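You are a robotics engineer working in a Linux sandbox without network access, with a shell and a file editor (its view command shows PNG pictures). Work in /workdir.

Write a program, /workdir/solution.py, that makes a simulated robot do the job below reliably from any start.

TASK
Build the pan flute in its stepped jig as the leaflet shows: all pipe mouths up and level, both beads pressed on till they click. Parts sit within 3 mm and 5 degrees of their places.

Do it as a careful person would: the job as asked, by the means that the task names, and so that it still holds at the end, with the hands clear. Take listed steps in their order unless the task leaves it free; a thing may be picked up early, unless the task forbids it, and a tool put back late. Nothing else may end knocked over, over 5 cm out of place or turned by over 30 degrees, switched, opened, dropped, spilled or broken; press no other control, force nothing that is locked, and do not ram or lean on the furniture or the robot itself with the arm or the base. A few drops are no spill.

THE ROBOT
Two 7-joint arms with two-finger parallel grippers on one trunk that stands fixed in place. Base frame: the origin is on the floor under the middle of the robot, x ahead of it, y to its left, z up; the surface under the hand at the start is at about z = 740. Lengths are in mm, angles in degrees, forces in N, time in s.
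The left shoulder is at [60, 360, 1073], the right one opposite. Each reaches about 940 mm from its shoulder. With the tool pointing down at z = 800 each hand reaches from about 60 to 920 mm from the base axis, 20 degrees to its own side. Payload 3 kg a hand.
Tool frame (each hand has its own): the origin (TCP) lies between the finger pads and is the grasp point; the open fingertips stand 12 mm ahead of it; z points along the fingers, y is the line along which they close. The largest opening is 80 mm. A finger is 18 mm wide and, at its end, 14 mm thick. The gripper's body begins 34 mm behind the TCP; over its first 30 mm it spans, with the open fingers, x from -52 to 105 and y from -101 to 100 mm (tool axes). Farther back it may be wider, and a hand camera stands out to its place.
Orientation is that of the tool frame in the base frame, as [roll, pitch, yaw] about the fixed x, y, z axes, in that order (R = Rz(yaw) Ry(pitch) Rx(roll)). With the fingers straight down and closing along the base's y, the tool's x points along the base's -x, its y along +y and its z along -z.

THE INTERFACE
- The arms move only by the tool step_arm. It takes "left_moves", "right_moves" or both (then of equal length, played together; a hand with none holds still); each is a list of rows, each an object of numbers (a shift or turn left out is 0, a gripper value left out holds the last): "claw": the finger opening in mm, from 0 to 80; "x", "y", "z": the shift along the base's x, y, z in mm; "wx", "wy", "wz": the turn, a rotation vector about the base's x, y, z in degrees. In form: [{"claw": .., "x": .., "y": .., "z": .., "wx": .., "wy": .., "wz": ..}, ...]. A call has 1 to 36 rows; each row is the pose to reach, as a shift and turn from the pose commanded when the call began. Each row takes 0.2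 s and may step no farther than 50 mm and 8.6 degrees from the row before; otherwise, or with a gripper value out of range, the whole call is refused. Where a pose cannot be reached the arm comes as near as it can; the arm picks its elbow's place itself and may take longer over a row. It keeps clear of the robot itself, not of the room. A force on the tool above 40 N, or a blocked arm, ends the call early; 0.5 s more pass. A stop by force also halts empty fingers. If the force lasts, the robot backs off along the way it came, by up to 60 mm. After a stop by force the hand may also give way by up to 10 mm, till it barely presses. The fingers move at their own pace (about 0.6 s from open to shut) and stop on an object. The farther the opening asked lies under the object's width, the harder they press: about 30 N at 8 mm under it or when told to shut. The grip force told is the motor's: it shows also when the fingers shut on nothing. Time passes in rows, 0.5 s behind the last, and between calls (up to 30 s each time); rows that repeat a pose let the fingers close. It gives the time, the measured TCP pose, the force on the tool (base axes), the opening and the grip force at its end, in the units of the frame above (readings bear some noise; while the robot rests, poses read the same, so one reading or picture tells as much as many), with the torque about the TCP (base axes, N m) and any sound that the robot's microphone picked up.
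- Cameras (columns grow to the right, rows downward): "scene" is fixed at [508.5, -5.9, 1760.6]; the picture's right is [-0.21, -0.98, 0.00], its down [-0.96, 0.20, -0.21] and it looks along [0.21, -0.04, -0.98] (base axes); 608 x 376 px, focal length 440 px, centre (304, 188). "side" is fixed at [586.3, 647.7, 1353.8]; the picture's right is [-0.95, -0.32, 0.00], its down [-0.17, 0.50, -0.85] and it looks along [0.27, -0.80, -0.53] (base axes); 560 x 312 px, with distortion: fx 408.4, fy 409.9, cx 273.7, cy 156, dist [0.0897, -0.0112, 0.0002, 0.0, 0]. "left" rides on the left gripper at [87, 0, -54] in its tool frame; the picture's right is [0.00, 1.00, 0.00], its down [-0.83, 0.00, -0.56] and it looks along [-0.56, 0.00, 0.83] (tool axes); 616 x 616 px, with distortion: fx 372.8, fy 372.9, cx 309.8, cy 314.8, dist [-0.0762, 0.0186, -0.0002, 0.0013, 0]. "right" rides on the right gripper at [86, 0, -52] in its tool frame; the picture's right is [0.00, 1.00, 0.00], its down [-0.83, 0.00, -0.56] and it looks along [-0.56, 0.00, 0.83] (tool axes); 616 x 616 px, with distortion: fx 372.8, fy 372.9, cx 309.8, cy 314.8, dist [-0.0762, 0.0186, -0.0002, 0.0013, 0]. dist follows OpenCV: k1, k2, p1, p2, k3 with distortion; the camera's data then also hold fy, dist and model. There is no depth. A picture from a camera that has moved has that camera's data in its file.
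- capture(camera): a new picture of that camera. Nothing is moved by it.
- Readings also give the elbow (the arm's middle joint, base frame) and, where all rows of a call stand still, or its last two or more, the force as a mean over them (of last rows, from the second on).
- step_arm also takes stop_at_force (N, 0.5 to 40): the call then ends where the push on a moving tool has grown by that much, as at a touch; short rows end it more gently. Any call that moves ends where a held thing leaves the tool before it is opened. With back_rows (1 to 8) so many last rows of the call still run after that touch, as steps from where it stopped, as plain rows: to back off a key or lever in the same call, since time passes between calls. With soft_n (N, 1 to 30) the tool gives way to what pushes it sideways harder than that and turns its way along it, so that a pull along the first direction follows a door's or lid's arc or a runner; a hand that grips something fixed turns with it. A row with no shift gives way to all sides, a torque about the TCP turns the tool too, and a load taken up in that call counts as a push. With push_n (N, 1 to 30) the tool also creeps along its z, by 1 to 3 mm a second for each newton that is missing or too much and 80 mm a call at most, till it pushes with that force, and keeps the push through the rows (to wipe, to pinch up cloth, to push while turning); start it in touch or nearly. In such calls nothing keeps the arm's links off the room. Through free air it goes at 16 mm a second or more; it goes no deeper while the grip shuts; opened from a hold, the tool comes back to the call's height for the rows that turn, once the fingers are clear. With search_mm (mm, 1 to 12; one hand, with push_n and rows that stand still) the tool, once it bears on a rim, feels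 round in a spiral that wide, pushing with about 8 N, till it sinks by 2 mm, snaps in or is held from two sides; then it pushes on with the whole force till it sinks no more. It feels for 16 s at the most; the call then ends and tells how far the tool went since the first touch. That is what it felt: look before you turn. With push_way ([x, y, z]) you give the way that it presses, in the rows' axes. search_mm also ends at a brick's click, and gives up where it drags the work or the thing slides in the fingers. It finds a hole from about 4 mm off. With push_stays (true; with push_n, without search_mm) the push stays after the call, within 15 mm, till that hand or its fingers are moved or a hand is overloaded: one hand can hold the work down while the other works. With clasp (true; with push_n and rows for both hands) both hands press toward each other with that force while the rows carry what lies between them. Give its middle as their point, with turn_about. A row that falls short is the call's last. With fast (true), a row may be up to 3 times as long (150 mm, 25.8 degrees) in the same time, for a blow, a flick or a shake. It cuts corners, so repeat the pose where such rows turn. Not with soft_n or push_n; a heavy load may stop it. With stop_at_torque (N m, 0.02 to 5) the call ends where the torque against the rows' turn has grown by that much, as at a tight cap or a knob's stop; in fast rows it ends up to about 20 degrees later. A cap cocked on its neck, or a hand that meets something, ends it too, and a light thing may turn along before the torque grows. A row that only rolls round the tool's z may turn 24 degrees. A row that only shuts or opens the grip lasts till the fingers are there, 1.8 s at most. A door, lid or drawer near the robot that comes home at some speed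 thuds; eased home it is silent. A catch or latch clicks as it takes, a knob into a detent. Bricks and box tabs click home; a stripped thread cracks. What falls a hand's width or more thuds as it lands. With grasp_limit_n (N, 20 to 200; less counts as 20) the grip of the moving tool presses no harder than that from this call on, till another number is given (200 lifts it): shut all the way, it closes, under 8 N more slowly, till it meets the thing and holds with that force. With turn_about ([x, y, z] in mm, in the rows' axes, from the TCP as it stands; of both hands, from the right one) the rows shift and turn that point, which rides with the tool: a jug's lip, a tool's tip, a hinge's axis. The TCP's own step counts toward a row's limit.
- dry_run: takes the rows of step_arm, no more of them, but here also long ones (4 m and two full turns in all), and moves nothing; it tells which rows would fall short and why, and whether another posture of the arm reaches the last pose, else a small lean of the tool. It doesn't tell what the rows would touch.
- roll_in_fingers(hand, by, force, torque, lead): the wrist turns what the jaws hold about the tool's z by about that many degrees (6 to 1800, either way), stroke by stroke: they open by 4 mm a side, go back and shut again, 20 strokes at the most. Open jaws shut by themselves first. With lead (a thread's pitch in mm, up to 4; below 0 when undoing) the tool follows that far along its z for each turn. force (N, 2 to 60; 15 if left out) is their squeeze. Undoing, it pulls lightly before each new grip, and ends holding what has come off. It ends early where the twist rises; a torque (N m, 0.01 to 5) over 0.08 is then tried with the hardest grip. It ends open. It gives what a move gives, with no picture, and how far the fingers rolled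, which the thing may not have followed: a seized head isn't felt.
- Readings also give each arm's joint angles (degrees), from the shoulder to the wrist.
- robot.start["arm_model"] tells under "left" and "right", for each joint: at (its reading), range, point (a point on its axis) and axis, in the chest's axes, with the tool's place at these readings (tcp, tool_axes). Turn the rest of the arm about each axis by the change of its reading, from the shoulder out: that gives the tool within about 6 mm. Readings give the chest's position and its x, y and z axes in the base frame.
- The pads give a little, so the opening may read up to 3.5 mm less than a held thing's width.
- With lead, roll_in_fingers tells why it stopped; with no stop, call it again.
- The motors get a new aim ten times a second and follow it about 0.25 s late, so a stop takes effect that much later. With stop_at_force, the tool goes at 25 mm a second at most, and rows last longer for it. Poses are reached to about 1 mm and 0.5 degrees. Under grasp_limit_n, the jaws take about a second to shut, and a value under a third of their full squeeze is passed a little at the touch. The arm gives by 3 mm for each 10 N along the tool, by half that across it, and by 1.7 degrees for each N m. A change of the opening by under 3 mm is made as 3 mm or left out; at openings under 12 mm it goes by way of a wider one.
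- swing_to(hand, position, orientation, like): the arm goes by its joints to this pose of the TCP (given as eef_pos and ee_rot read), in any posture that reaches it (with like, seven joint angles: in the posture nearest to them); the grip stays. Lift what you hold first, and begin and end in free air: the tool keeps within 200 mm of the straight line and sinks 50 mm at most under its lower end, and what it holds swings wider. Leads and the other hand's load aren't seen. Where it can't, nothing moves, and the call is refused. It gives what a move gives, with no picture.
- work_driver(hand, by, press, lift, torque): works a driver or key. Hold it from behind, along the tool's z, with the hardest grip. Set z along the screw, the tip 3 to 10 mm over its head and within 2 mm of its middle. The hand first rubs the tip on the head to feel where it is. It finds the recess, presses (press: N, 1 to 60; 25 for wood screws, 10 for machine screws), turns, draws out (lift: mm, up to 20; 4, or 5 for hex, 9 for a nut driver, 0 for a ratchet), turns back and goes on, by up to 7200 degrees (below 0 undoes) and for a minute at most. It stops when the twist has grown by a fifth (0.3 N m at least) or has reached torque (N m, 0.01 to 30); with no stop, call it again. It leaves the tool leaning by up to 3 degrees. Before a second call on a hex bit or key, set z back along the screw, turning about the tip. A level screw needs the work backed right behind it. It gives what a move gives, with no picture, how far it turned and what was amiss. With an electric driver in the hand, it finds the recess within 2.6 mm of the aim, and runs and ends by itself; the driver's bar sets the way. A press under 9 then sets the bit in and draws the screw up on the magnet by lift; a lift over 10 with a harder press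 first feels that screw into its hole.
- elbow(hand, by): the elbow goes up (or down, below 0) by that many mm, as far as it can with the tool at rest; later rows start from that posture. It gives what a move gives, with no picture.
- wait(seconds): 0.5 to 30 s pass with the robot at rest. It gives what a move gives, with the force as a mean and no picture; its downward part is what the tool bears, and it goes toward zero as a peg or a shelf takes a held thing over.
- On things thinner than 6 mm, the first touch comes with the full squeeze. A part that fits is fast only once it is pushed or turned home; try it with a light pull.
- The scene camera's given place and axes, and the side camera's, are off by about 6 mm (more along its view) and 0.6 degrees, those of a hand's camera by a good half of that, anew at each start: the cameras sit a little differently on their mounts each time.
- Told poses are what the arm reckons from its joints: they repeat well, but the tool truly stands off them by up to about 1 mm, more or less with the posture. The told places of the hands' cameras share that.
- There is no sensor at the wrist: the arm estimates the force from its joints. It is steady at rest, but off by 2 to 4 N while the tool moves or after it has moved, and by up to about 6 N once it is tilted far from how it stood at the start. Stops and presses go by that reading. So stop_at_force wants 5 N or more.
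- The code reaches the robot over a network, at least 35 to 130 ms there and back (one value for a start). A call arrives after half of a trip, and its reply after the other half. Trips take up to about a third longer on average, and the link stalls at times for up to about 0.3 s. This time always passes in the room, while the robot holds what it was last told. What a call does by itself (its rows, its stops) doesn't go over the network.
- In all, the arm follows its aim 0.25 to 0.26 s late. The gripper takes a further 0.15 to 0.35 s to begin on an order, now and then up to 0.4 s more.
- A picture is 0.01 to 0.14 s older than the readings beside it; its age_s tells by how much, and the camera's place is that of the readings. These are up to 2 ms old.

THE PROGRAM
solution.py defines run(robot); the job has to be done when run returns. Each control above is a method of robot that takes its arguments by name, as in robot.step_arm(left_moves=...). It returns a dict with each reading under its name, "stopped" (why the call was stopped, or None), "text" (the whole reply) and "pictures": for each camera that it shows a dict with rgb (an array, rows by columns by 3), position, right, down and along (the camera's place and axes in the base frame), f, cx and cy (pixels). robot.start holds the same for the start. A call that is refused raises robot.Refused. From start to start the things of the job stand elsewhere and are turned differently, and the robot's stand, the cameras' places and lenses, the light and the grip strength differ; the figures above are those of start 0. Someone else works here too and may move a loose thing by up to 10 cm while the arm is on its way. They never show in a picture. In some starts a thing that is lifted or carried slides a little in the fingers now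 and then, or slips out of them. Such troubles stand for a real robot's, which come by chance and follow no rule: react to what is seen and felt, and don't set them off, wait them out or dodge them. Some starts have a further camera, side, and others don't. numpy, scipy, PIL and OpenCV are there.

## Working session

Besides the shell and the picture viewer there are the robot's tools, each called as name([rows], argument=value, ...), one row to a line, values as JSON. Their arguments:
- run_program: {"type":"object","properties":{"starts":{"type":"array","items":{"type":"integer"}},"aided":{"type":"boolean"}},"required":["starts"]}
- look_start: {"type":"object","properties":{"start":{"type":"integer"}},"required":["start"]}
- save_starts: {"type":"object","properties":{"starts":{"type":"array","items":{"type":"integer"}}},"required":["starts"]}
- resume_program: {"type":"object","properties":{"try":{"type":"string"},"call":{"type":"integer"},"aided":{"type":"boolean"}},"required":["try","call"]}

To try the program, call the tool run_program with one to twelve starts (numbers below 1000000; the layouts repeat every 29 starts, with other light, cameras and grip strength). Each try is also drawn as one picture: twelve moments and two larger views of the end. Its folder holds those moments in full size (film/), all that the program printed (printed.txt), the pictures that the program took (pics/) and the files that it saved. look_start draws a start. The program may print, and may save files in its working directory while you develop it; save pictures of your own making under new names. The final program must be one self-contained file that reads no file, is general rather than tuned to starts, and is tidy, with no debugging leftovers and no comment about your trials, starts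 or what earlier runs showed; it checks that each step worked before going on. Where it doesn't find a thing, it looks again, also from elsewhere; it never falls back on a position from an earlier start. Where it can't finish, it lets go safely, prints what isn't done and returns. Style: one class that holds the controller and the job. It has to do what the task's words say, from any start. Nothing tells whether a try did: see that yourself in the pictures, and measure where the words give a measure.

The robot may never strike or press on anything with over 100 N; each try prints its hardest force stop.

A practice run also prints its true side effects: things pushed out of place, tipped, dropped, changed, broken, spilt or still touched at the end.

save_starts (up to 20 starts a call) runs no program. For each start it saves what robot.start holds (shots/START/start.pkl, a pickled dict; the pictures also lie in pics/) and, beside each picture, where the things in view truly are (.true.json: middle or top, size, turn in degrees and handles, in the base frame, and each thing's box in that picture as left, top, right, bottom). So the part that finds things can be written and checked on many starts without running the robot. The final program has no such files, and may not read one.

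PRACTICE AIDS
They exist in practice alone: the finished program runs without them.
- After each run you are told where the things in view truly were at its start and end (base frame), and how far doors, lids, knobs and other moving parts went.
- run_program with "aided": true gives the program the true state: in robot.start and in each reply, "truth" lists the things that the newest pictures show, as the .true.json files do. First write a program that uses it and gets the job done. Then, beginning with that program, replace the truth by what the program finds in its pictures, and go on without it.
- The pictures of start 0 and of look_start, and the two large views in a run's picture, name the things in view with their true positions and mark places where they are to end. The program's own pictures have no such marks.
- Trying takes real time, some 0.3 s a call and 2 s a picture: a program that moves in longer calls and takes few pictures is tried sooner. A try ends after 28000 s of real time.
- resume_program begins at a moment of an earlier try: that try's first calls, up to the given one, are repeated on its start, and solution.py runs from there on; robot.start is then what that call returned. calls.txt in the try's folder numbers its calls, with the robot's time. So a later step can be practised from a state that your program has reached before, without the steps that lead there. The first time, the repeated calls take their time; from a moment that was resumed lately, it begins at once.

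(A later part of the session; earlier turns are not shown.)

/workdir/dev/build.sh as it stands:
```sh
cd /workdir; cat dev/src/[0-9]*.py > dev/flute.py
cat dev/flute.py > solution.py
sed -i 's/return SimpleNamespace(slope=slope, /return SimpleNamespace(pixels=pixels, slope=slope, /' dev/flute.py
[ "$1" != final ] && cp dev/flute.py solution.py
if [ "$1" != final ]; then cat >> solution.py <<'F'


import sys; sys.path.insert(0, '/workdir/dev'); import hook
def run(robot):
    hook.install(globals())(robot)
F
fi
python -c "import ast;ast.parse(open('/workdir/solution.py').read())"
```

resume_program(try="036_start523", call=270)

```text
start 523: the program ran to its end; ended at 570 s after 30 calls; force stops 0; side effects: none; picture: runs/037_start523/film.png
truly, at the start (base frame, mm): pegged flute bar middle [672.0, -205.0, 767.0], turned 0.0 degrees; upper flute bar middle [770.0, -269.0, 747.0], turned -177.0 degrees; flute pipe middle [785.0, 148.0, 812.0], turned -90.0 degrees; flute pipe middle [635.0, 148.0, 805.0], turned -90.0 degrees; flute pipe middle [760.0, 192.0, 798.0], turned -90.0 degrees; flute pipe middle [660.0, 192.0, 795.0], turned -90.0 degrees; flute pipe middle [735.0, 148.0, 790.0], turned -90.0 degrees; flute pipe middle [685.0, 148.0, 785.0], turned -90.0 degrees; flute pipe middle [710.0, 192.0, 780.0], turned -90.0 degrees; locking bead middle [671.0, -92.0, 749.0], turned 146.0 degrees; locking bead middle [624.0, -51.0, 749.0], turned 125.0 degrees; teal gift box left front ear middle [613.0, 386.0, 741.0], turned to -0.0 degrees (shut 90.0, open 0.0); teal gift box inner wall middle [715.0, 328.0, 741.0], turned to -0.0 degrees (shut 90.0, open 0.0); teal gift box wall top middle [715.0, 357.0, 741.0], turned to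 -0.0 degrees (shut 90.0, open 0.0)
truly, at the end (base frame, mm): pegged flute bar middle [765.0, -36.0, 859.0], turned -90.0 degrees; upper flute bar middle [765.0, -36.0, 869.0], turned -90.0 degrees; flute pipe middle [765.0, 28.0, 828.0], turned -91.0 degrees; flute pipe middle [765.0, 7.0, 835.0], turned -119.0 degrees; flute pipe middle [766.0, -14.0, 842.0], turned -120.0 degrees; flute pipe middle [765.0, -35.0, 845.0], turned -139.0 degrees; flute pipe middle [765.0, -56.0, 850.0], turned -80.0 degrees; flute pipe middle [765.0, -77.0, 855.0], turned -19.0 degrees; flute pipe middle [765.0, -98.0, 860.0], turned -31.0 degrees; locking bead middle [765.0, -126.0, 885.0], turned -79.0 degrees; locking bead middle [765.0, 54.0, 885.0], turned 134.0 degrees
truly, parts that move: teal gift box left front ear turns from 90 (shut) to 0 (open) degrees: -0 at the start, -0 to -0 on the way, -0 at the end; teal gift box inner wall turns from 90 (shut) to 0 (open) degrees: -0 at the start, -0 to -0 on the way, -0 at the end; teal gift box wall top turns from 90 (shut) to 0 (open) degrees: -0 at the start, -0 to -0 on the way, -0 at the end; teal gift box front wall turns from 90 (shut) to 0 (open) degrees: -0 at the start, -0 to -0 on the way, -0 at the end; teal gift box right front ear turns from 90 (shut) to 0 (open) degrees: -0 at the start, -0 to -0 on the way, -0 at the end
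seek t=506..524 second bead
The pan flute is built.
real 72 clock 569.5 clicks 2 leaflets 2
```

```bash
cd /workdir && echo 036_start546/ck_276.pkl > dev/resume.txt; ls dev/faults.txt dev/exp.py 2>&1; tail -5 solution.py
```

```text
ls: cannot access 'dev/faults.txt': No such file or directory
ls: cannot access 'dev/exp.py': No such file or directory


import sys; sys.path.insert(0, '/workdir/dev'); import hook
def run(robot):
    hook.install(globals())(robot)
```

resume_program(try="036_start546", call=276)

```text
start 546: the program ran to its end; ended at 844 s after 105 calls; force stops 0; side effects: none; picture: runs/038_start546/film.png
truly, at the start (base frame, mm): pegged flute bar middle [649.0, -177.0, 767.0], turned -110.0 degrees; upper flute bar middle [693.0, -351.0, 747.0], turned 1.0 degrees; flute pipe middle [785.0, 98.0, 812.0], turned -90.0 degrees; flute pipe middle [635.0, 98.0, 805.0], turned -90.0 degrees; flute pipe middle [760.0, 142.0, 798.0], turned -90.0 degrees; flute pipe middle [660.0, 142.0, 795.0], turned -90.0 degrees; flute pipe middle [735.0, 98.0, 790.0], turned -90.0 degrees; flute pipe middle [685.0, 98.0, 785.0], turned -90.0 degrees; flute pipe middle [710.0, 142.0, 780.0], turned -90.0 degrees; locking bead middle [567.0, 122.0, 749.0], turned 124.0 degrees; locking bead middle [674.0, -31.0, 749.0], turned -91.0 degrees; teal gift box left front ear middle [613.0, 336.0, 741.0], turned to -0.0 degrees (shut 90.0, open 0.0); teal gift box inner wall middle [715.0, 278.0, 741.0], turned to -0.0 degrees (shut 90.0, open 0.0); teal gift box wall top middle [715.0, 307.0, 741.0], turned to -0.0 degrees (shut 90.0, open 0.0); teal gift box front wall middle [715.0, 336.0, 741.0], turned to -0.0 degrees (shut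 90.0, open 0.0); teal gift box left side middle [613.0, 433.0, 741.0], turned to -0.0 degrees (shut 90.0, open 0.0)
truly, at the end (base frame, mm): pegged flute bar middle [765.0, -85.0, 859.0], turned -90.0 degrees; upper flute bar middle [764.0, -85.0, 869.0], turned 90.0 degrees; flute pipe middle [765.0, -22.0, 828.0], turned -55.0 degrees; flute pipe middle [765.0, -43.0, 835.0], turned -101.0 degrees; flute pipe middle [765.0, -64.0, 842.0], turned 136.0 degrees; flute pipe middle [765.0, -85.0, 845.0], turned -101.0 degrees; flute pipe middle [765.0, -106.0, 850.0], turned 3.0 degrees; flute pipe middle [765.0, -127.0, 855.0], turned 102.0 degrees; flute pipe middle [765.0, -148.0, 860.0], turned -55.0 degrees; locking bead middle [765.0, 5.0, 885.0], turned 129.0 degrees; locking bead middle [765.0, -175.0, 885.0], turned -53.0 degrees
truly, parts that move: teal gift box left front ear turns from 90 (shut) to 0 (open) degrees: -0 at the start, -0 to -0 on the way, -0 at the end; teal gift box inner wall turns from 90 (shut) to 0 (open) degrees: -0 at the start, -0 to -0 on the way, -0 at the end; teal gift box wall top turns from 90 (shut) to 0 (open) degrees: -0 at the start, -0 to -0 on the way, -0 at the end; teal gift box front wall turns from 90 (shut) to 0 (open) degrees: -0 at the start, -0 to -0 on the way, -0 at the end; teal gift box left side turns from 90 (shut) to 0 (open) degrees: -0 at the start, -0 to -0 on the way, -0 at the end; teal gift box right front ear turns from 90 (shut) to 0 (open) degrees: -0 at the start, -0 to -0 on the way, -0 at the end
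seek t=627..653 upper bar
TROUBLE t=670 n=291 upper bar : the fingers missed the upper bar
seek t=672..697 upper bar
topple t=697..721 upper bar
seek t=721..746 upper bar
The pan flute is built.
real 263 clock 844.0 clicks 2 leaflets 2
```

```bash
cd /workdir && touch dev/faults.txt && sh dev/build.sh && cp -r dev/src dev/old/src_v2a && echo ok
```

```text
ok
```

run_program(starts=[550,552,555,559,562,566])

```text
start 550: the program ran to its end; ended at 494 s after 303 calls; force stops 0; side effects: none; picture: runs/039_start550/film.png
truly, at the start (base frame, mm): pegged flute bar middle [779.0, -354.0, 767.0], turned -6.0 degrees; upper flute bar middle [581.0, -129.0, 747.0], turned 97.0 degrees; flute pipe middle [785.0, 48.0, 812.0], turned -90.0 degrees; flute pipe middle [635.0, 48.0, 805.0], turned -90.0 degrees; flute pipe middle [760.0, 92.0, 798.0], turned -90.0 degrees; flute pipe middle [660.0, 92.0, 795.0], turned -90.0 degrees; flute pipe middle [735.0, 48.0, 790.0], turned -90.0 degrees; flute pipe middle [685.0, 48.0, 785.0], turned -90.0 degrees; flute pipe middle [710.0, 92.0, 780.0], turned -90.0 degrees; locking bead middle [644.0, -93.0, 749.0], turned -78.0 degrees; locking bead middle [701.0, -218.0, 749.0], turned -17.0 degrees; teal gift box left front ear middle [613.0, 286.0, 741.0], turned to -0.0 degrees (shut 90.0, open 0.0); teal gift box inner wall middle [715.0, 228.0, 741.0], turned to -0.0 degrees (shut 90.0, open 0.0); teal gift box wall top middle [715.0, 257.0, 741.0], turned to -0.0 degrees (shut 90.0, open 0.0); teal gift box front wall middle [715.0, 286.0, 741.0], turned to -0.0 degrees (shut 90.0, open 0.0); teal gift box left side middle [613.0, 383.0, 741.0], turned to -0.0 degrees (shut 90.0,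 open 0.0)
truly, at the end (base frame, mm): pegged flute bar middle [766.0, -135.0, 859.0], turned 90.0 degrees; upper flute bar middle [765.0, -135.0, 869.0], turned 90.0 degrees; flute pipe middle [765.0, -72.0, 827.0], turned -52.0 degrees; flute pipe middle [765.0, -93.0, 835.0], turned -89.0 degrees; flute pipe middle [765.0, -114.0, 842.0], turned -133.0 degrees; flute pipe middle [766.0, -135.0, 845.0], turned -89.0 degrees; flute pipe middle [765.0, -156.0, 850.0], turned 11.0 degrees; flute pipe middle [765.0, -177.0, 855.0], turned -89.0 degrees; flute pipe middle [765.0, -198.0, 859.0], turned -71.0 degrees; locking bead middle [766.0, -45.0, 885.0], turned -42.0 degrees; locking bead middle [766.0, -225.0, 885.0], turned 47.0 degrees
truly, parts that move: teal gift box left front ear turns from 90 (shut) to 0 (open) degrees: -0 at the start, -0 to -0 on the way, -0 at the end; teal gift box inner wall turns from 90 (shut) to 0 (open) degrees: -0 at the start, -0.1 to -0 on the way, -0.1 at the end; teal gift box wall top turns from 90 (shut) to 0 (open) degrees: -0 at the start, -0 to -0 on the way, -0 at the end; teal gift box front wall turns from 90 (shut) to 0 (open) degrees: -0 at the start, -0 to -0 on the way, 0 at the end; teal gift box left side turns from 90 (shut) to 0 (open) degrees: -0 at the start, -0 to -0 on the way, -0 at the end; teal gift box right front ear turns from 90 (shut) to 0 (open) degrees: -0 at the start, -0 to -0 on the way, 0 at the end
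DROPPED yellow pipe at [ 734.   75. 1042.] t 122.5
TROUBLE t=130 n=79 yellow pipe : the yellow pipe slipped out of the fingers
seek t=130..150 yellow pipe
move_aside t=150..209 yellow pipe
DROPPED teal pipe at [734.  48. 840.] t 278.4
TROUBLE t=293 n=169 teal pipe : the teal pipe slid to the very fingertips
DROPPED first bead at [643. -93. 798.] t 405.5
TROUBLE t=409 n=252 first bead : the first bead slipped out of the fingers
seek t=411..432 first bead
The pan flute is built.
real 631 clock 493.7 clicks 2 leaflets 2

start 552: the program ran to its end; ended at 625 s after 338 calls; force stops 1, the hardest at 40 N; side effects: none; picture: runs/039_start552/film.png
truly, at the start (base frame, mm): pegged flute bar middle [672.0, -205.0, 767.0], turned 0.0 degrees; upper flute bar middle [770.0, -269.0, 747.0], turned -177.0 degrees; flute pipe middle [785.0, 148.0, 812.0], turned -90.0 degrees; flute pipe middle [635.0, 148.0, 805.0], turned -90.0 degrees; flute pipe middle [760.0, 192.0, 798.0], turned -90.0 degrees; flute pipe middle [660.0, 192.0, 795.0], turned -90.0 degrees; flute pipe middle [735.0, 148.0, 790.0], turned -90.0 degrees; flute pipe middle [685.0, 148.0, 785.0], turned -90.0 degrees; flute pipe middle [710.0, 192.0, 780.0], turned -90.0 degrees; locking bead middle [671.0, -92.0, 749.0], turned 146.0 degrees; locking bead middle [624.0, -51.0, 749.0], turned 125.0 degrees; teal gift box left front ear middle [613.0, 386.0, 741.0], turned to -0.0 degrees (shut 90.0, open 0.0); teal gift box left side middle [613.0, 483.0, 741.0], turned to -0.0 degrees (shut 90.0, open 0.0); teal gift box inner wall middle [715.0, 328.0, 741.0], turned to -0.0 degrees (shut 90.0, open 0.0); teal gift box wall top middle [715.0, 357.0, 741.0], turned to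 -0.0 degrees (shut 90.0, open 0.0); teal gift box front wall middle [715.0, 386.0, 741.0], turned to -0.0 degrees (shut 90.0, open 0.0)
truly, at the end (base frame, mm): pegged flute bar middle [766.0, -35.0, 859.0], turned -90.0 degrees; upper flute bar middle [766.0, -36.0, 869.0], turned -90.0 degrees; flute pipe middle [766.0, 27.0, 827.0], turned 110.0 degrees; flute pipe middle [765.0, 6.0, 835.0], turned -129.0 degrees; flute pipe middle [766.0, -15.0, 842.0], turned -119.0 degrees; flute pipe middle [765.0, -35.0, 845.0], turned -139.0 degrees; flute pipe middle [765.0, -56.0, 850.0], turned -91.0 degrees; flute pipe middle [766.0, -78.0, 855.0], turned 141.0 degrees; flute pipe middle [765.0, -98.0, 859.0], turned -33.0 degrees; locking bead middle [765.0, -125.0, 885.0], turned -163.0 degrees; locking bead middle [766.0, 55.0, 885.0], turned 152.0 degrees
truly, parts that move: teal gift box left front ear turns from 90 (shut) to 0 (open) degrees: -0 at the start, -0 to -0 on the way, -0 at the end; teal gift box left side turns from 90 (shut) to 0 (open) degrees: -0 at the start, -0 to -0 on the way, -0 at the end; teal gift box inner wall turns from 90 (shut) to 0 (open) degrees: -0 at the start, -0 to -0 on the way, -0 at the end; teal gift box wall top turns from 90 (shut) to 0 (open) degrees: -0 at the start, -0 to -0 on the way, -0 at the end; teal gift box front wall turns from 90 (shut) to 0 (open) degrees: -0 at the start, -0 to -0 on the way, -0 at the end; teal gift box right front ear turns from 90 (shut) to 0 (open) degrees: -0 at the start, -0 to -0 on the way, -0 at the end
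TROUBLE t=59 n=29 pegged bar : stopped in row 1 (right hand): the force on the tool passed its limit at 40 N (the readings are from after the stop); the commanded pose is now the measured one
DROPPED red pipe at [ 748.   58. 1062.] t 95.2
TROUBLE t=101 n=53 red pipe : the red pipe slipped out of the fingers
seek t=101..120 red pipe
DROPPED blue pipe at [ 696.  121. 1015.] t 291.1
TROUBLE t=298 n=164 blue pipe : the blue pipe slipped out of the fingers
seek t=300..324 blue pipe
rake t=324..422 right blue pipe
DROPPED second bead at [625. -50. 911.] t 566.6
TROUBLE t=572 n=308 second bead : the second bead slipped out of the fingers
seek t=574..594 second bead
The pan flute is built.
real 705 clock 624.8 clicks 2 leaflets 2

start 555: the program ran to its end; ended at 865 s after 415 calls; force stops 0; side effects: none; picture: runs/039_start555/film.png
truly, at the start (base frame, mm): pegged flute bar middle [359.0, -63.0, 767.0], turned -93.0 degrees; upper flute bar middle [271.0, -44.0, 747.0], turned -91.0 degrees; flute pipe middle [698.0, -85.0, 812.0], turned -180.0 degrees; flute pipe middle [698.0, 65.0, 805.0], turned 180.0 degrees; flute pipe middle [742.0, -60.0, 798.0], turned 180.0 degrees; flute pipe middle [742.0, 40.0, 795.0], turned 180.0 degrees; flute pipe middle [698.0, -35.0, 790.0], turned 180.0 degrees; flute pipe middle [698.0, 15.0, 785.0], turned 180.0 degrees; flute pipe middle [742.0, -10.0, 780.0], turned 180.0 degrees; locking bead middle [390.0, 86.0, 749.0], turned -65.0 degrees; locking bead middle [595.0, 80.0, 749.0], turned -51.0 degrees; leaflet middle [495.0, -327.0, 873.0], turned 172.0 degrees
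truly, at the end (base frame, mm): pegged flute bar middle [516.0, -65.0, 859.0], turned 180.0 degrees; upper flute bar middle [515.0, -65.0, 869.0], turned -180.0 degrees; flute pipe middle [578.0, -65.0, 828.0], turned 170.0 degrees; flute pipe middle [558.0, -65.0, 835.0], turned 111.0 degrees; flute pipe middle [536.0, -65.0, 842.0], turned 31.0 degrees; flute pipe middle [516.0, -65.0, 845.0], turned 110.0 degrees; flute pipe middle [494.0, -65.0, 850.0], turned 120.0 degrees; flute pipe middle [473.0, -65.0, 855.0], turned 111.0 degrees; flute pipe middle [453.0, -65.0, 860.0], turned 121.0 degrees; locking bead middle [426.0, -65.0, 885.0], turned -126.0 degrees; locking bead middle [814.0, -438.0, 749.0], turned -136.0 degrees; leaflet middle [495.0, -327.0, 873.0], turned 172.0 degrees
truly, parts that move: teal gift box inner wall turns from 90 (shut) to 0 (open) degrees: -0 at the start, -0 to -0 on the way, -0 at the end; teal gift box wall top turns from 90 (shut) to 0 (open) degrees: -0 at the start, -0 to -0 on the way, -0 at the end; teal gift box left front ear turns from 90 (shut) to 0 (open) degrees: -0 at the start, -0 to -0 on the way, -0 at the end; teal gift box front wall turns from 90 (shut) to 0 (open) degrees: -0 at the start, -0 to -0 on the way, -0 at the end; teal gift box right front ear turns from 90 (shut) to 0 (open) degrees: -0 at the start, -0 to -0 on the way, -0 at the end
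move_aside t=25..63 pegged bar
DROPPED orange pipe at [697.  66. 893.] t 123.4
TROUBLE t=128 n=74 orange pipe : the orange pipe slipped out of the fingers
seek t=129..151 orange pipe
DROPPED yellow pipe at [ 537.  -97. 1044.] t 195.0
TROUBLE t=200 n=113 yellow pipe : the yellow pipe slipped out of the fingers
seek t=200..221 yellow pipe
press t=429..439 first bead
DROPPED second bead at [605. -89. 958.] t 455.2
TROUBLE t=460 n=271 second bead : the second bead slipped out of the fingers
TROUBLE t=508 n=290 second bead : the second bead is nowhere to be seen
TROUBLE t=562 n=310 second bead : the second bead is nowhere to be seen
TROUBLE t=610 n=328 second bead : the second bead is nowhere to be seen
TROUBLE t=668 n=347 second bead : the second bead is nowhere to be seen
TROUBLE t=735 n=371 second bead : the second bead is nowhere to be seen
TROUBLE t=786 n=390 second bead : the second bead is nowhere to be seen
TROUBLE t=852 n=413 second bead : the second bead is nowhere to be seen
Not in place: second bead (the second bead is nowhere to be seen).
real 974 clock 864.6 clicks 1 leaflets 2

start 559: the program ran to its end; ended at 574 s after 319 calls; force stops 0; side effects: none; picture: runs/039_start559/film.png
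truly, at the start (base frame, mm): pegged flute bar middle [847.0, -71.0, 767.0], turned 103.0 degrees; upper flute bar middle [714.0, -293.0, 747.0], turned -42.0 degrees; flute pipe middle [785.0, 98.0, 812.0], turned -90.0 degrees; flute pipe middle [635.0, 98.0, 805.0], turned -90.0 degrees; flute pipe middle [760.0, 142.0, 798.0], turned -90.0 degrees; flute pipe middle [660.0, 142.0, 795.0], turned -90.0 degrees; flute pipe middle [735.0, 98.0, 790.0], turned -90.0 degrees; flute pipe middle [685.0, 98.0, 785.0], turned -90.0 degrees; flute pipe middle [710.0, 142.0, 780.0], turned -90.0 degrees; locking bead middle [688.0, -149.0, 749.0], turned 124.0 degrees; locking bead middle [602.0, -143.0, 749.0], turned 112.0 degrees; teal gift box left front ear middle [613.0, 336.0, 741.0], turned to -0.0 degrees (shut 90.0, open 0.0); teal gift box left side middle [613.0, 433.0, 741.0], turned to -0.0 degrees (shut 90.0, open 0.0); teal gift box wall top middle [715.0, 307.0, 741.0], turned to -0.0 degrees (shut 90.0, open 0.0); teal gift box front wall middle [715.0, 336.0, 741.0], turned to -0.0 degrees (shut 90.0, open 0.0); teal gift box inner wall middle [715.0, 279.0, 741.0], turned to -0.0 degrees (shut 90.0, open 0.0)
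truly, at the end (base frame, mm): pegged flute bar middle [766.0, -84.0, 859.0], turned 90.0 degrees; upper flute bar middle [766.0, -85.0, 869.0], turned 90.0 degrees; flute pipe middle [765.0, -22.0, 828.0], turned -62.0 degrees; flute pipe middle [765.0, -42.0, 835.0], turned -100.0 degrees; flute pipe middle [765.0, -64.0, 842.0], turned -20.0 degrees; flute pipe middle [765.0, -85.0, 845.0], turned -97.0 degrees; flute pipe middle [765.0, -105.0, 850.0], turned -1.0 degrees; flute pipe middle [765.0, -127.0, 855.0], turned -89.0 degrees; flute pipe middle [765.0, -148.0, 859.0], turned -39.0 degrees; locking bead middle [766.0, -174.0, 885.0], turned -177.0 degrees; locking bead middle [766.0, 6.0, 885.0], turned 118.0 degrees
truly, parts that move: teal gift box left front ear turns from 90 (shut) to 0 (open) degrees: -0 at the start, -0 to -0 on the way, 0 at the end; teal gift box left side turns from 90 (shut) to 0 (open) degrees: -0 at the start, -0 to -0 on the way, 0 at the end; teal gift box wall top turns from 90 (shut) to 0 (open) degrees: -0 at the start, -0 to 0.1 on the way, 0 at the end; teal gift box front wall turns from 90 (shut) to 0 (open) degrees: -0 at the start, -0 to -0 on the way, -0 at the end; teal gift box inner wall turns from 90 (shut) to 0 (open) degrees: -0 at the start, -0 to -0 on the way, -0 at the end; teal gift box right front ear turns from 90 (shut) to 0 (open) degrees: -0 at the start, -0 to -0 on the way, -0 at the end
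DROPPED pegged bar at [ 837. -140.  996.] t 51.6
TROUBLE t=58 n=25 pegged bar : the pegged bar slipped out of the fingers
seek t=60..83 pegged bar
move_aside t=83..116 pegged bar
DROPPED red pipe at [ 786.   92. 1011.] t 153.2
TROUBLE t=160 n=79 red pipe : the red pipe slipped out of the fingers
seek t=160..237 red pipe
DROPPED blue pipe at [684.  97. 831.] t 423.6
TROUBLE t=438 n=224 blue pipe : the blue pipe slid to the very fingertips
The pan flute is built.
real 694 clock 573.8 clicks 2 leaflets 2

start 562: the program ran to its end; ended at 536 s after 294 calls; force stops 0; side effects: none; picture: runs/039_start562/film.png
truly, at the start (base frame, mm): pegged flute bar middle [721.0, -206.0, 767.0], turned 175.0 degrees; upper flute bar middle [705.0, -298.0, 747.0], turned -7.0 degrees; flute pipe middle [835.0, 148.0, 812.0], turned -90.0 degrees; flute pipe middle [685.0, 148.0, 805.0], turned -90.0 degrees; flute pipe middle [810.0, 192.0, 798.0], turned -90.0 degrees; flute pipe middle [710.0, 192.0, 795.0], turned -90.0 degrees; flute pipe middle [785.0, 148.0, 790.0], turned -90.0 degrees; flute pipe middle [735.0, 148.0, 785.0], turned -90.0 degrees; flute pipe middle [760.0, 192.0, 780.0], turned -90.0 degrees; locking bead middle [676.0, 82.0, 749.0], turned 120.0 degrees; locking bead middle [720.0, -94.0, 749.0], turned 55.0 degrees; teal gift box left front ear middle [663.0, 386.0, 741.0], turned to -0.0 degrees (shut 90.0, open 0.0); teal gift box inner wall middle [765.0, 328.0, 741.0], turned to -0.0 degrees (shut 90.0, open 0.0); teal gift box wall top middle [765.0, 357.0, 741.0], turned to -0.0 degrees (shut 90.0, open 0.0); teal gift box left side middle [663.0, 483.0, 741.0], turned to -0.0 degrees (shut 90.0, open 0.0); teal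 gift box front wall middle [765.0, 386.0, 741.0], turned to -0.0 degrees (shut 90.0, open 0.0)
truly, at the end (base frame, mm): pegged flute bar middle [815.0, -35.0, 859.0], turned -90.0 degrees; upper flute bar middle [815.0, -35.0, 869.0], turned 90.0 degrees; flute pipe middle [815.0, 28.0, 828.0], turned -101.0 degrees; flute pipe middle [815.0, 7.0, 835.0], turned -71.0 degrees; flute pipe middle [815.0, -14.0, 841.0], turned -129.0 degrees; flute pipe middle [816.0, -35.0, 845.0], turned -47.0 degrees; flute pipe middle [815.0, -56.0, 850.0], turned -40.0 degrees; flute pipe middle [815.0, -77.0, 855.0], turned -33.0 degrees; flute pipe middle [815.0, -98.0, 859.0], turned -31.0 degrees; locking bead middle [815.0, 55.0, 885.0], turned 50.0 degrees; locking bead middle [816.0, -125.0, 885.0], turned 104.0 degrees
truly, parts that move: teal gift box left front ear turns from 90 (shut) to 0 (open) degrees: -0 at the start, -0 to -0 on the way, -0 at the end; teal gift box inner wall turns from 90 (shut) to 0 (open) degrees: -0 at the start, -0 to -0 on the way, -0 at the end; teal gift box wall top turns from 90 (shut) to 0 (open) degrees: -0 at the start, -0 to -0 on the way, -0 at the end; teal gift box left side turns from 90 (shut) to 0 (open) degrees: -0 at the start, -0 to -0 on the way, -0 at the end; teal gift box front wall turns from 90 (shut) to 0 (open) degrees: -0 at the start, -0 to -0 on the way, -0 at the end; teal gift box right front ear turns from 90 (shut) to 0 (open) degrees: -0 at the start, -0 to -0 on the way, -0 at the end
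DROPPED orange pipe at [750.  47. 940.] t 144.1
TROUBLE t=149 n=75 orange pipe : the orange pipe slipped out of the fingers
seek t=149..170 orange pipe
DROPPED blue pipe at [733. 150. 831.] t 309.9
TROUBLE t=324 n=175 blue pipe : the blue pipe slid to the very fingertips
DROPPED upper bar at [ 780. -204.  964.] t 405.8
TROUBLE t=412 n=225 upper bar : the upper bar slipped out of the fingers
seek t=414..437 upper bar
The pan flute is built.
real 648 clock 536.3 clicks 2 leaflets 1

start 566: the program ran to its end; ended at 527 s after 306 calls; force stops 0; side effects: none; picture: runs/039_start566/film.png
truly, at the start (base frame, mm): pegged flute bar middle [454.0, 109.0, 767.0], turned -27.0 degrees; upper flute bar middle [298.0, -41.0, 747.0], turned -89.0 degrees; flute pipe middle [698.0, -85.0, 812.0], turned -180.0 degrees; flute pipe middle [698.0, 65.0, 805.0], turned 180.0 degrees; flute pipe middle [742.0, -60.0, 798.0], turned 180.0 degrees; flute pipe middle [742.0, 40.0, 795.0], turned 180.0 degrees; flute pipe middle [698.0, -35.0, 790.0], turned 180.0 degrees; flute pipe middle [698.0, 15.0, 785.0], turned 180.0 degrees; flute pipe middle [742.0, -10.0, 780.0], turned 180.0 degrees; locking bead middle [360.0, 4.0, 749.0], turned 71.0 degrees; locking bead middle [511.0, -146.0, 749.0], turned -46.0 degrees; leaflet middle [581.0, -322.0, 873.0], turned -169.0 degrees
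truly, at the end (base frame, mm): pegged flute bar middle [516.0, -65.0, 859.0], turned -180.0 degrees; upper flute bar middle [515.0, -65.0, 869.0], turned 0.0 degrees; flute pipe middle [578.0, -64.0, 828.0], turned 170.0 degrees; flute pipe middle [557.0, -65.0, 835.0], turned 111.0 degrees; flute pipe middle [537.0, -65.0, 842.0], turned 120.0 degrees; flute pipe middle [515.0, -65.0, 845.0], turned -24.0 degrees; flute pipe middle [494.0, -65.0, 850.0], turned 120.0 degrees; flute pipe middle [473.0, -65.0, 855.0], turned 111.0 degrees; flute pipe middle [452.0, -65.0, 860.0], turned 120.0 degrees; locking bead middle [426.0, -65.0, 885.0], turned 87.0 degrees; locking bead middle [606.0, -65.0, 885.0], turned -115.0 degrees
truly, parts that move: teal gift box inner wall turns from 90 (shut) to 0 (open) degrees: -0 at the start, -0 to -0 on the way, -0 at the end; teal gift box wall top turns from 90 (shut) to 0 (open) degrees: -0 at the start, -0 to -0 on the way, -0 at the end; teal gift box right front ear turns from 90 (shut) to 0 (open) degrees: -0 at the start, -0 to -0 on the way, -0 at the end; teal gift box front wall turns from 90 (shut) to 0 (open) degrees: -0 at the start, -0 to -0 on the way, -0 at the end; teal gift box left front ear turns from 90 (shut) to 0 (open) degrees: -0 at the start, -0 to -0 on the way, -0 at the end
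DROPPED green pipe at [ 517.  -97. 1026.] t 161.7
TROUBLE t=166 n=98 green pipe : the green pipe slipped out of the fingers
seek t=166..185 green pipe
move_aside t=185..224 green pipe
DROPPED purple pipe at [743. -11. 823.] t 316.3
TROUBLE t=333 n=193 purple pipe : the purple pipe slid to the very fingertips
DROPPED upper bar at [318.   1. 968.] t 371.1
TROUBLE t=379 n=224 upper bar : the upper bar slipped out of the fingers
seek t=380..401 upper bar
TROUBLE t=496 n=285 second bead : the second bead is not where it was
The pan flute is built.
real 669 clock 526.5 clicks 2 leaflets 2
```

```bash
cd /workdir && grep -n -B32 -A14 "play!" runs/039_start552/log.txt | head -70 | cut -c1-260
```

```text
123-[   58] inspect right namespace(rgb=array([[[ 37.,  33.,  24.],
124-        [ 40.,  37
125-[   58]   look #7
126-[   58]     fit pegged bar [7] sup 0.91 n 219 at [ 671.7 -204.4  793.7] 0.2 d [ 0.12 -0.49  0.04  0.14  0.01 -0.04] 0.0s
127-[   58]     fit pegged bar [7] sup 0.91 n 219 at [ 671.7 -204.4  793.7] 0.2 d [ 0.12 -0.48  0.04  0.18  0.01 -0.04] 0.0s
128-[   58] CHECKPOINT 21 seat right
129-[   58] seat right
130-[   58] travel right [732.7 -14.6 868.1]
131-[   72]   play r n=25 claw=None  t=53.4 at [733.  -14.2 868.1] err [ 0.3  0.4  0.  -0.  -0.1  0.1] F [-1.8, 1.3, 2.2] gap 27.4 34.5 q [  9  56  28  69 -26  62 -52]  
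132-[   73] inspect right namespace(rgb=array([[[ 54.,  37.,  15.],
133-        [ 58.,  40
134-[   73]   look #8
135-[   73]     fit pegged bar [8] sup 0.90 n 218 at [733.6 -34.9 854. ] -89.9 d [ 0.08 -0.47  0.09  0.32  0.08 -0.06] 0.0s
136-[   73]     fit pegged bar [8] sup 0.89 n 217 at [733.6 -34.9 854. ] -89.9 d [ 0.08 -0.47  0.09  0.4   0.09 -0.06] 0.0s
137-[   73] sight_jig right [#8]
138-[   73]     fit whole [8] sup 0.91 n 165 at [765.4 -34.5 738.8] -90.0 d [-0.78  0.08 -1.17  0.01  0.04 -0.02] 0.0s
139-[   77]   play r n=4 claw=None  t=55.0 at [764.8 -12.9 865.5] err [-0.   1.   0.5 -0.  -0.3  0.1] F [-2.4, -0.8, 1.5] gap 27.4 34.6 q [ 12  64  27  53 -26  68 -55]  
140-[   78] inspect right namespace(rgb=array([[[ 56.,  40.,  22.],
141-        [ 58.,  41
142-[   78]   look #9
143-[   78]     fit pegged bar [9] sup 0.85 n 218 at [765.4 -33.6 851.4] -89.9 d [ 0.09 -0.49  0.07  0.23  0.07 -0.05] 0.0s
144-[   78]     fit pegged bar [9] sup 0.85 n 217 at [765.4 -33.6 851.4] -89.9 d [ 0.1  -0.49  0.07  0.29  0.08 -0.05] 0.0s
145-[   78] sight_jig right [#8,#9]
146-[   78]     fit whole [8, 9] sup 0.89 n 204 at [765.4 -34.5 738.8] -90.0 d [-0.78  0.08 -1.16 -0.01  0.05 -0.03] 0.0s
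147-[   79]   play r n=1 claw=None  t=55.9 at [764.6 -13.4 857.8] err [-0.2  0.5 -0.2 -0.1 -0.2  0.1] F [-0.7, 0.4, 2.0] gap 27.4 35.4 q [ 12  64  26  54 -26  68 -55]  
148-[   82]   play r n=5 claw=None {'stop_at_force': 16} t=57.5 at [765.  -13.5 845.2] err [ 0.2  0.4  4.2  0.1 -0.3  0.1] F [-2.0, 0.0, 8.9] gap 27.4 35.1 q [ 13  65  26  53 -26  67 -55]  
149-[   83] inspect right namespace(rgb=array([[[ 53.,  37.,  21.],
150-        [ 55.,  39
151-[   83]   look #10
152-[   83]     fit pegged bar [10] sup 0.86 n 219 at [765.6 -34.1 831. ] -89.9 d [ 0.07 -0.47  0.08  0.2  -0.04 -0.11] 0.0s
153-[   83]     fit pegged bar [10] sup 0.85 n 219 at [765.6 -34.1 831. ] -89.9 d [ 0.07 -0.47  0.07  0.3  -0.04 -0.11] 0.0s
154-[   83] release right
155:[   85]   play! r n=3 t=59.0 at [764.5 -13.  846.3] F [-1.3, -0.5, 2.1] gap 37.2 {'stopped': 'stopped in row 1 (right hand): the force on the tool passed its limit at 40 N (the readings are from after the stop); the commanded pose is now the measured one',
156-[   85] release RAISED stopped in row 1 (right hand): the force on the tool passed its limit at 40 N (the readings are from after the stop); the commanded pose is now the measured one
157-[   85] seat RAISED stopped in row 1 (right hand): the force on the tool passed its limit at 40 N (the readings are from after the stop); the commanded pose is now the measured one
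158-[   85] fetch RAISED stopped in row 1 (right hand): the force on the tool passed its limit at 40 N (the readings are from after the stop); the commanded pose is now the measured one
159-[   85] TROUBLE stopped in row 1 (right hand): the force on the tool passed its limit at 40 N (the readings are from after the stop); the commanded pose is now the measured one
160-[   87]   play r n=5 claw=None  t=60.6 at [764.6 -13.2 901. ] err [ 0.1 -0.2 -0.3 -0.   0.1  0. ] F [-1.5, 0.5, -1.3] gap 32.4 0.1 q [ 12  60  27  53 -24  71 -55]  {'stops so far': '1, the hardest at 40 N'}
161-[   87] CHECKPOINT 30 advance pegged bar
162-[   87] CHECKPOINT 30 advance red pipe
163-[   87] fetch red pipe
164-[   87] plan red pipe 1080holds [765.4  28.5 758.9] 96.0
165-[   87] plan -> namespace(cost=np.float64(2.7864471776754614), arm=namespace 0.2s
166-[   87] pick red pipe namespace(cost=np.float64(2.7864471776754614), arm=namespace
167-[   87] park right
168-[   87] travel right [ 400. -500. 1190.]
169-[   90]   play r n=20 claw=None  t=65.4 at [ 399.8 -499.8 1189.5] err [-0.2  0.2 -0.5  0.1 -0.1  0.1] F [-0.1, 0.9, 1.8] gap 32.4 0.1 q [-24 -35   1 135   1  80  -3]  {'stops so far': '1, the hardest at 40 N'}
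--
193-[  104] view_of -> [#14] 4.3s
194-[  104]     fit jig [14] sup 0.88 n 356 at [765.1 -35.6 739.6] -90.0 d [ 0.57  0.05 -0.32 -0.06 -0.01  0.06] 0.0s
195-[  104] view_of left [765.  -35.  789.9] 400 -75 -10 jig pegged bar red pipe orange pipe yellow pipe green pipe teal pipe blue pipe purple pipe upper bar first bead second bead
196-[  104] travel left [ 763.6  103.2 1067.4] 80
197-[  106]   play l n=11 claw=80  t=83.2 at [ 763.8  103.8 1067. ] err [ 0.2  0.6 -0.4 -0.1 -0.3 -0.2] F [-2.5, -0.1, 0.3] gap 79.9 0.1 q [ 12  41  13  60  -8  80 -67]  {'stops so far': '1, the hardest at 40 N'}
198-[  107]   look #15
199-[  107] view_of -> [#15] 3.2s
200-[  107]     fit jig [15] sup 0.86 n 287 at [765.2 -34.8 740. ] -90.0 d [-0.27  0.25  0.06  0.07  0.11 -0.01] 0.0s
201-[  107] calibrate -> [#11,#12,#13,#14,#15] 17.1s
202-[  107] travel left [784.9 147.2 910.3] 25
203-[  109]   play l n=7 claw=25  t=85.3 at [784.7 147.2 910.5] err [-0.2 -0.   0.2  0.  -0.3 -0.1] F [-0.5, -1.3, 1.2] gap 25.2 0.0 q [ 12  48   7  70  -6  62 -41]  {'stops so far': '1, the hardest at 40 N'}
204-[  110]   look #16
205-[  110] confirm red pipe #16
206-[  110]     fit red pipe [16] sup 0.79 n 116 at [785.4 147.6 744.1] 0.0 d [ 0.37  0.44 -1.2  -0.04 -0.17  0.  ] 0.0s
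207-[  110] confirm -> True 0.0s
208-[  110]   play l n=1 claw=None  t=86.2 at [785.1 148.  900.7] err [-0.   0.3  0.4  0.2 -0.1 -0.1] F [-1.5, -0.4, 0.8] gap 25.2 0.1 q [ 12  49   7  71  -6  61 -41]  {'stops so far': '1, the hardest at 40 N'}
209-[  112]   play l n=10 claw=None {'stop_at_force': 8} t=88.8 at [784.8 148.  854.1] err [-0.3  0.3  0.   0.2 -0.1 -0.1] F [-0.6, -0.5, 1.0] gap 25.2 0.0 q [ 12  52   6  71  -6  57 -41]  {'stops so far': '1, the hardest at 40 N'}
210-[  113]   look #17
211-[  113] confirm red pipe #17 [1,0.7,0.4]
212-[  113]     fit red pipe [17] sup 0.90 n 83 at [785.5 147.2 743.6] 0.0 d [ 0.13 -0.32 -0.52 -0.08  0.   -0.  ] 0.0s
213-[  113] confirm -> True 0.0s
214-[  115]   play l n=3 claw=0  t=90.5 at [784.9 147.9 854.3] err [-0.2  0.2  0.2  0.2 -0.1 -0.1] F [-0.6, -0.5, 1.2] gap 15.8 34.6 q [ 12  52   6  71  -6  57 -41]  {'stops so far': '1, the hardest at 40 N'}
```

View /workdir/runs/039_start555/film.png

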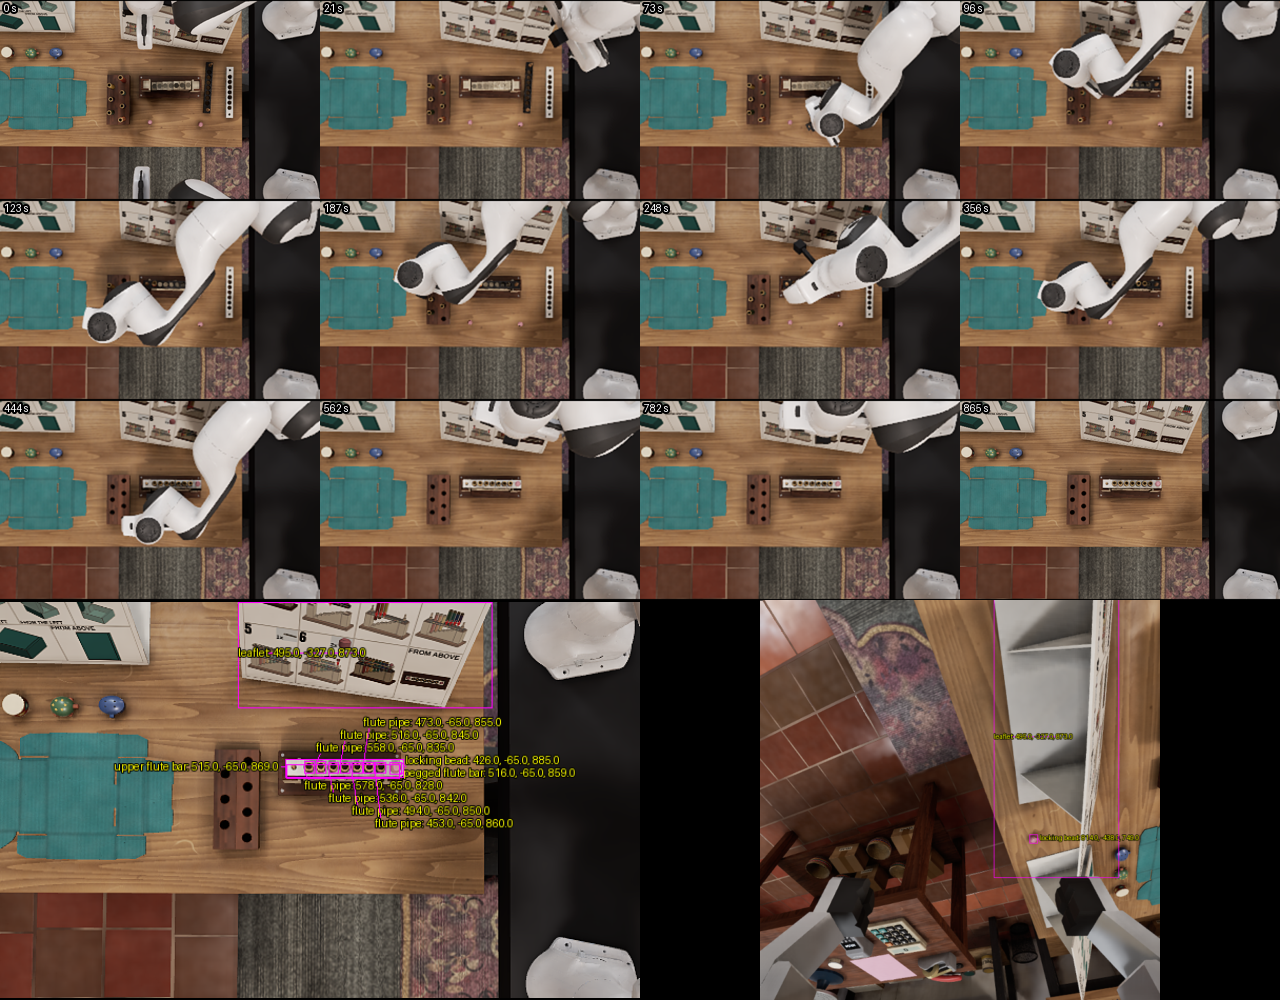

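```bash
cd /workdir && grep -l "passed its limit" runs/*/log.txt runs/*/calls.txt 2>/dev/null; grep -h "play! " runs/0[23]*/log.txt | grep -v "left the tool" | cut -c1-200 | head -20; sed -n 24,32p runs/039_start552/calls.txt | cut -c1-400; echo; grep -h -A1 "release \(left\|right\)$" runs/03[469]*/log.txt | grep "claw=37" | cut -c1-150 | head -30
```

```text
runs/013_start102/log.txt
runs/035_start534/log.txt
runs/039_start552/log.txt
[  521]   play! r n=15 t=334.1 at [733.2 -78.7 926.2] F [-2.3, 0.4, -1.3] gap 0.0 {'stopped': None}
[  792]   play! l n=2 t=511.6 at [624.2 -50.7 810.4] F [1.2, 0.7, -1.2] gap 0.0 {'stopped': None}
[  334]   play! r n=2 t=210.3 at [699.8 -35.5 875.1] F [0.3, -0.1, 0.6] gap 0.0 {'stopped': None}
[  681]   play! r n=13 t=432.9 at [425.9 -32.5 918.9] F [-0.4, 0.1, 0.3] gap 0.0 {'stopped': None}
[   96]   play! r n=5 t=63.6 at [ 565.7 -118.6  826.6] F [-2.3, -1.7, 0.1] gap 0.0 {'stopped': None}
[  200]   play! r n=10 t=134.4 at [797.2 -21.6 980.4] F [-2.0, -1.0, -1.1] gap 0.0 {'stopped': None}
[  511]   play! r n=13 t=352.1 at [ 797.1 -149.8  917.1] F [0.7, -2.0, -0.6] gap 0.0 {'stopped': None}
[  231]   play! l n=7 t=157.1 at [733.3  57.2 965.7] F [-0.1, 1.8, 0.2] gap 0.0 {'stopped': None}
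[  287]   play! r n=3 t=199.7 at [684.8  47.  864.2] F [-2.0, 0.1, -0.9] gap 0.0 {'stopped': None}
[  380]   play! r n=5 t=268.9 at [ 795.3 -198.7  916.7] F [-0.9, 1.2, -1.2] gap 0.0 {'stopped': None}
[  242]   play! l n=8 t=187.7 at [733.2 -33.5 945.9] F [0.6, 1.3, -0.5] gap 0.0 {'stopped': None}
[  471]   play! r n=14 t=360.5 at [732.7 -34.  925.5] F [0.4, 0.1, 2.0] gap 0.0 {'stopped': None}
[  330]   play! l n=11 t=246.3 at [451.9   2.8 916.7] F [0.5, 0.3, 0.9] gap 0.0 {'stopped': None}
[  899]   play! r n=3 t=688.0 at [264.5 150.3 807.7] F [-4.9, -0.8, -1.8] gap 0.0 {'stopped': None}
[  245]   play! r n=10 t=171.5 at [ 782.7 -133.8  944.8] F [1.2, 0.0, 0.4] gap 0.0 {'stopped': None}
[  464]   play! r n=2 t=340.2 at [783.9  48.5 873.9] F [0.0, 1.6, -0.1] gap 0.0 {'stopped': None}
[  697]   play! r n=4 t=513.5 at [ 603.2 -370.7  811.3] F [1.0, 1.2, 0.0] gap 0.0 {'stopped': None}
[  303]   play! r n=15 t=212.0 at [495.  -97.3 935. ] F [-1.1, 0.9, 0.3] gap 0.0 {'stopped': None}
[  497]   play! l n=19 t=361.4 at [452.9 -96.3 917.8] F [1.8, -1.4, 0.7] gap 0.0 {'stopped': None}
[  678]   play! r n=3 t=521.1 at [360.4   8.8 810.3] F [-0.2, 0.6, 0.0] gap 0.0 {'stopped': None}
24 55.0 s step_arm
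25 55.0 s capture
26 55.9 s step_arm
27 57.5 s step_arm
28 57.6 s capture
29 59.0 s step_arm
30 60.6 s step_arm
31 65.4 s step_arm
32 69.2 s step_arm

[   82]   play r n=3 claw=37  t=60.5 at [765.2 -11.9 845.7] err [-0.1 -0.1 -0.1  0.   0.   0. ] F [-0.2, 1.4, 0.3] gap 37.5 0.0 q [ 12  65  27  53 -27
[  774]   play r n=3 claw=37  t=591.3 at [765.4  10.  875.5] err [ 0.  -0.1  0.   0.   0.   0. ] F [0.8, 1.1, 1.1] gap 37.5 0.0 q [ 15  66  27  46 -27
[   92]   play r n=3 claw=37  t=68.7 at [765.9 -42.4 846. ] err [-0.1  0.1  0.   0.   0.   0. ] F [-1.1, 1.5, -1.5] gap 37.6 0.0 q [ 14  59  16  62 -1
[  389]   play r n=3 claw=37  t=342.9 at [766.  -63.4 876.5] err [ 0.   0.   0.  -0.   0.1  0.1] F [-0.4, -0.1, -1.1] gap 37.4 0.0 q [ 13  54  15  66 
[   76]   play r n=3 claw=37  t=57.3 at [815.3 -55.7 851.1] err [-0.1  0.  -0.1  0.   0.   0. ] F [-0.4, -0.3, -0.7] gap 37.4 0.0 q [  6  69  28  48 -
[  586]   play r n=3 claw=37  t=452.5 at [815.4 -93.3 878.1] err [-0.1 -0.1  0.   0.   0.1  0. ] F [-0.5, 0.9, -1.4] gap 37.8 0.0 q [10 58  7 61 27 57
[   95]   play r n=3 claw=37  t=65.5 at [765.6 -64.4 845. ] err [0. 0. 0. 0. 0. 0.] F [-0.4, 1.1, -1.0] gap 37.4 0.2 q [ 12  57  17  66 -16  59 -60]  
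[  572]   play r n=3 claw=37  t=433.6 at [765.4 -63.1 874.4] err [-0.2  0.   0.  -0.   0.1  0. ] F [-1.1, -1.1, -1.2] gap 37.7 0.1 q [ 13  54  16  66 
[  138]   play r n=3 claw=37  t=93.8 at [586.9 -15.6 845.1] err [ 0.  -0.2  0.   0.   0.  -0.1] F [-1.3, 1.4, 0.7] gap 37.7 0.1 q [ 41  32  -8 109   7
[  520]   play l n=3 claw=37  t=412.0 at [588.7 -15.4 875.2] err [0.1 0.  0.  0.  0.  0. ] F [0.4, -1.7, 2.1] gap 37.6 0.1 q [ 28  32   8 104  -6  45 
[   81]   play r n=3 claw=37  t=58.0 at [537.2 -63.8 845.8] err [ 0.   0.   0.  -0.   0.   0.1] F [-0.7, 1.6, 2.5] gap 37.6 0.0 q [  2  26  29 124 -22
[  392]   play r n=3 claw=37  t=309.9 at [538.3 -64.2 875.7] err [0.  0.  0.1 0.  0.  0. ] F [-1.7, 0.9, 1.5] gap 37.6 0.2 q [ -5  24  36 124 -22  39 
[  117]   play r n=3 claw=37  t=83.6 at [ 765.4 -164.1  845.4] err [-0.1  0.   0.   0.  -0.   0.1] F [1.3, -1.7, 1.7] gap 37.4 0.1 q [ -1  51  22  79 
[  550]   play r n=3 claw=37  t=375.2 at [ 765.5 -163.   875.4] err [0.  0.1 0.1 0.  0.  0. ] F [1.5, -1.4, 1.2] gap 37.5 0.0 q [  5  46  14  80 -12  
[   81]   play r n=3 claw=37  t=67.8 at [765.9 -14.7 845.7] err [ 0.  -0.1 -0.1  0.   0.   0. ] F [-0.1, 0.2, -0.9] gap 37.4 0.0 q [ 17  63  17  54 -1
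[  510]   play r n=3 claw=37  t=436.9 at [765.3 -34.9 875.8] err [-0.2  0.   0.   0.  -0.   0.1] F [-1.7, -0.3, -0.7] gap 37.4 0.1 q [ 11  59  24  60 
[  113]   play r n=3 claw=37  t=91.1 at [574.3 -64.7 845.7] err [-0.1  0.   0.   0.   0.   0. ] F [0.3, -1.6, 1.7] gap 37.8 0.1 q [  8  30  22 114 -12
[  643]   play r n=3 claw=37  t=542.5 at [539.  -64.3 877.7] err [ 0.1 -0.1  0.   0.   0.   0. ] F [1.2, -1.0, 1.7] gap 37.5 0.0 q [ 37  20  -6 122   
[  136]   play r n=3 claw=37  t=113.1 at [814.8 -35.4 847.7] err [-0.1  0.   0.   0.   0.   0. ] F [0.3, 1.0, 1.8] gap 37.5 0.0 q [20 67 -3 48 29 60 9
[  605]   play r n=3 claw=37  t=504.7 at [815.8 -94.  876.9] err [0.  0.  0.  0.  0.1 0. ] F [1.0, 1.1, 0.9] gap 37.8 0.0 q [ 11  60  10  56   8  60 1
[   81]   play r n=3 claw=37  t=58.3 at [ 765.4 -114.3  845.6] err [-0.1  0.   0.  -0.  -0.1  0. ] F [0.0, 0.3, 0.8] gap 37.4 0.0 q [  4  54  22  74 -
[  505]   play r n=3 claw=37  t=414.6 at [ 765.1 -113.8  876.2] err [0.1 0.  0.  0.  0.  0. ] F [-1.0, -2.0, -0.5] gap 37.4 0.1 q [ 10  49  14  74 -13
[   81]   play r n=3 claw=37  t=57.3 at [ 765.  -105.6  844.8] err [-0.2  0.2  0.   0.   0.   0. ] F [0.2, -0.3, 2.0] gap 37.5 0.1 q [  2  55  27  72 
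[   92]   play r n=3 claw=37  t=54.9 at [765.4 -94.2 845.2] err [ 0.   0.1  0.   0.  -0.   0.1] F [0.8, 0.8, 0.1] gap 37.6 0.0 q [  2  56  28  71 -27 
[  507]   play r n=3 claw=37  t=392.4 at [ 765.2 -112.8  875.1] err [-0.1  0.   0.  -0.   0.1 -0. ] F [0.4, 1.3, 0.9] gap 37.6 0.0 q [  7  50  18  74 
[  580]   play r n=3 claw=37  t=512.6 at [765.5 -34.6 874.8] err [ 0.  -0.1  0.1  0.   0.2  0. ] F [-1.3, 1.0, 2.8] gap 37.7 0.1 q [ 27  57  -4  60   
[  126]   play r n=3 claw=37  t=85.3 at [556.  -65.  845.8] err [0.1 0.  0.  0.1 0.  0. ] F [0.5, -0.1, -0.2] gap 37.7 0.0 q [ 17  25  13 121 -10  34 
[  509]   play r n=3 claw=37  t=396.4 at [556.1 -64.5 874.9] err [-0.2  0.3  2.3 -0.1  0.1  0.3] F [0.0, -0.8, -0.6] gap 37.7 0.1 q [ 17  22  14 121  
[  174]   play r n=3 claw=37  t=138.2 at [765.3 -64.1 845.2] err [0. 0. 0. 0. 0. 0.] F [2.0, 2.6, 0.2] gap 37.6 0.0 q [  7  59  26  66 -25  61 -56]  
[  615]   play r n=3 claw=37  t=513.9 at [765.1 -63.4 875.3] err [0.  0.  0.  0.  0.1 0. ] F [0.2, -0.1, 2.4] gap 37.6 0.0 q [ 13  54  15  66 -14  62 
```

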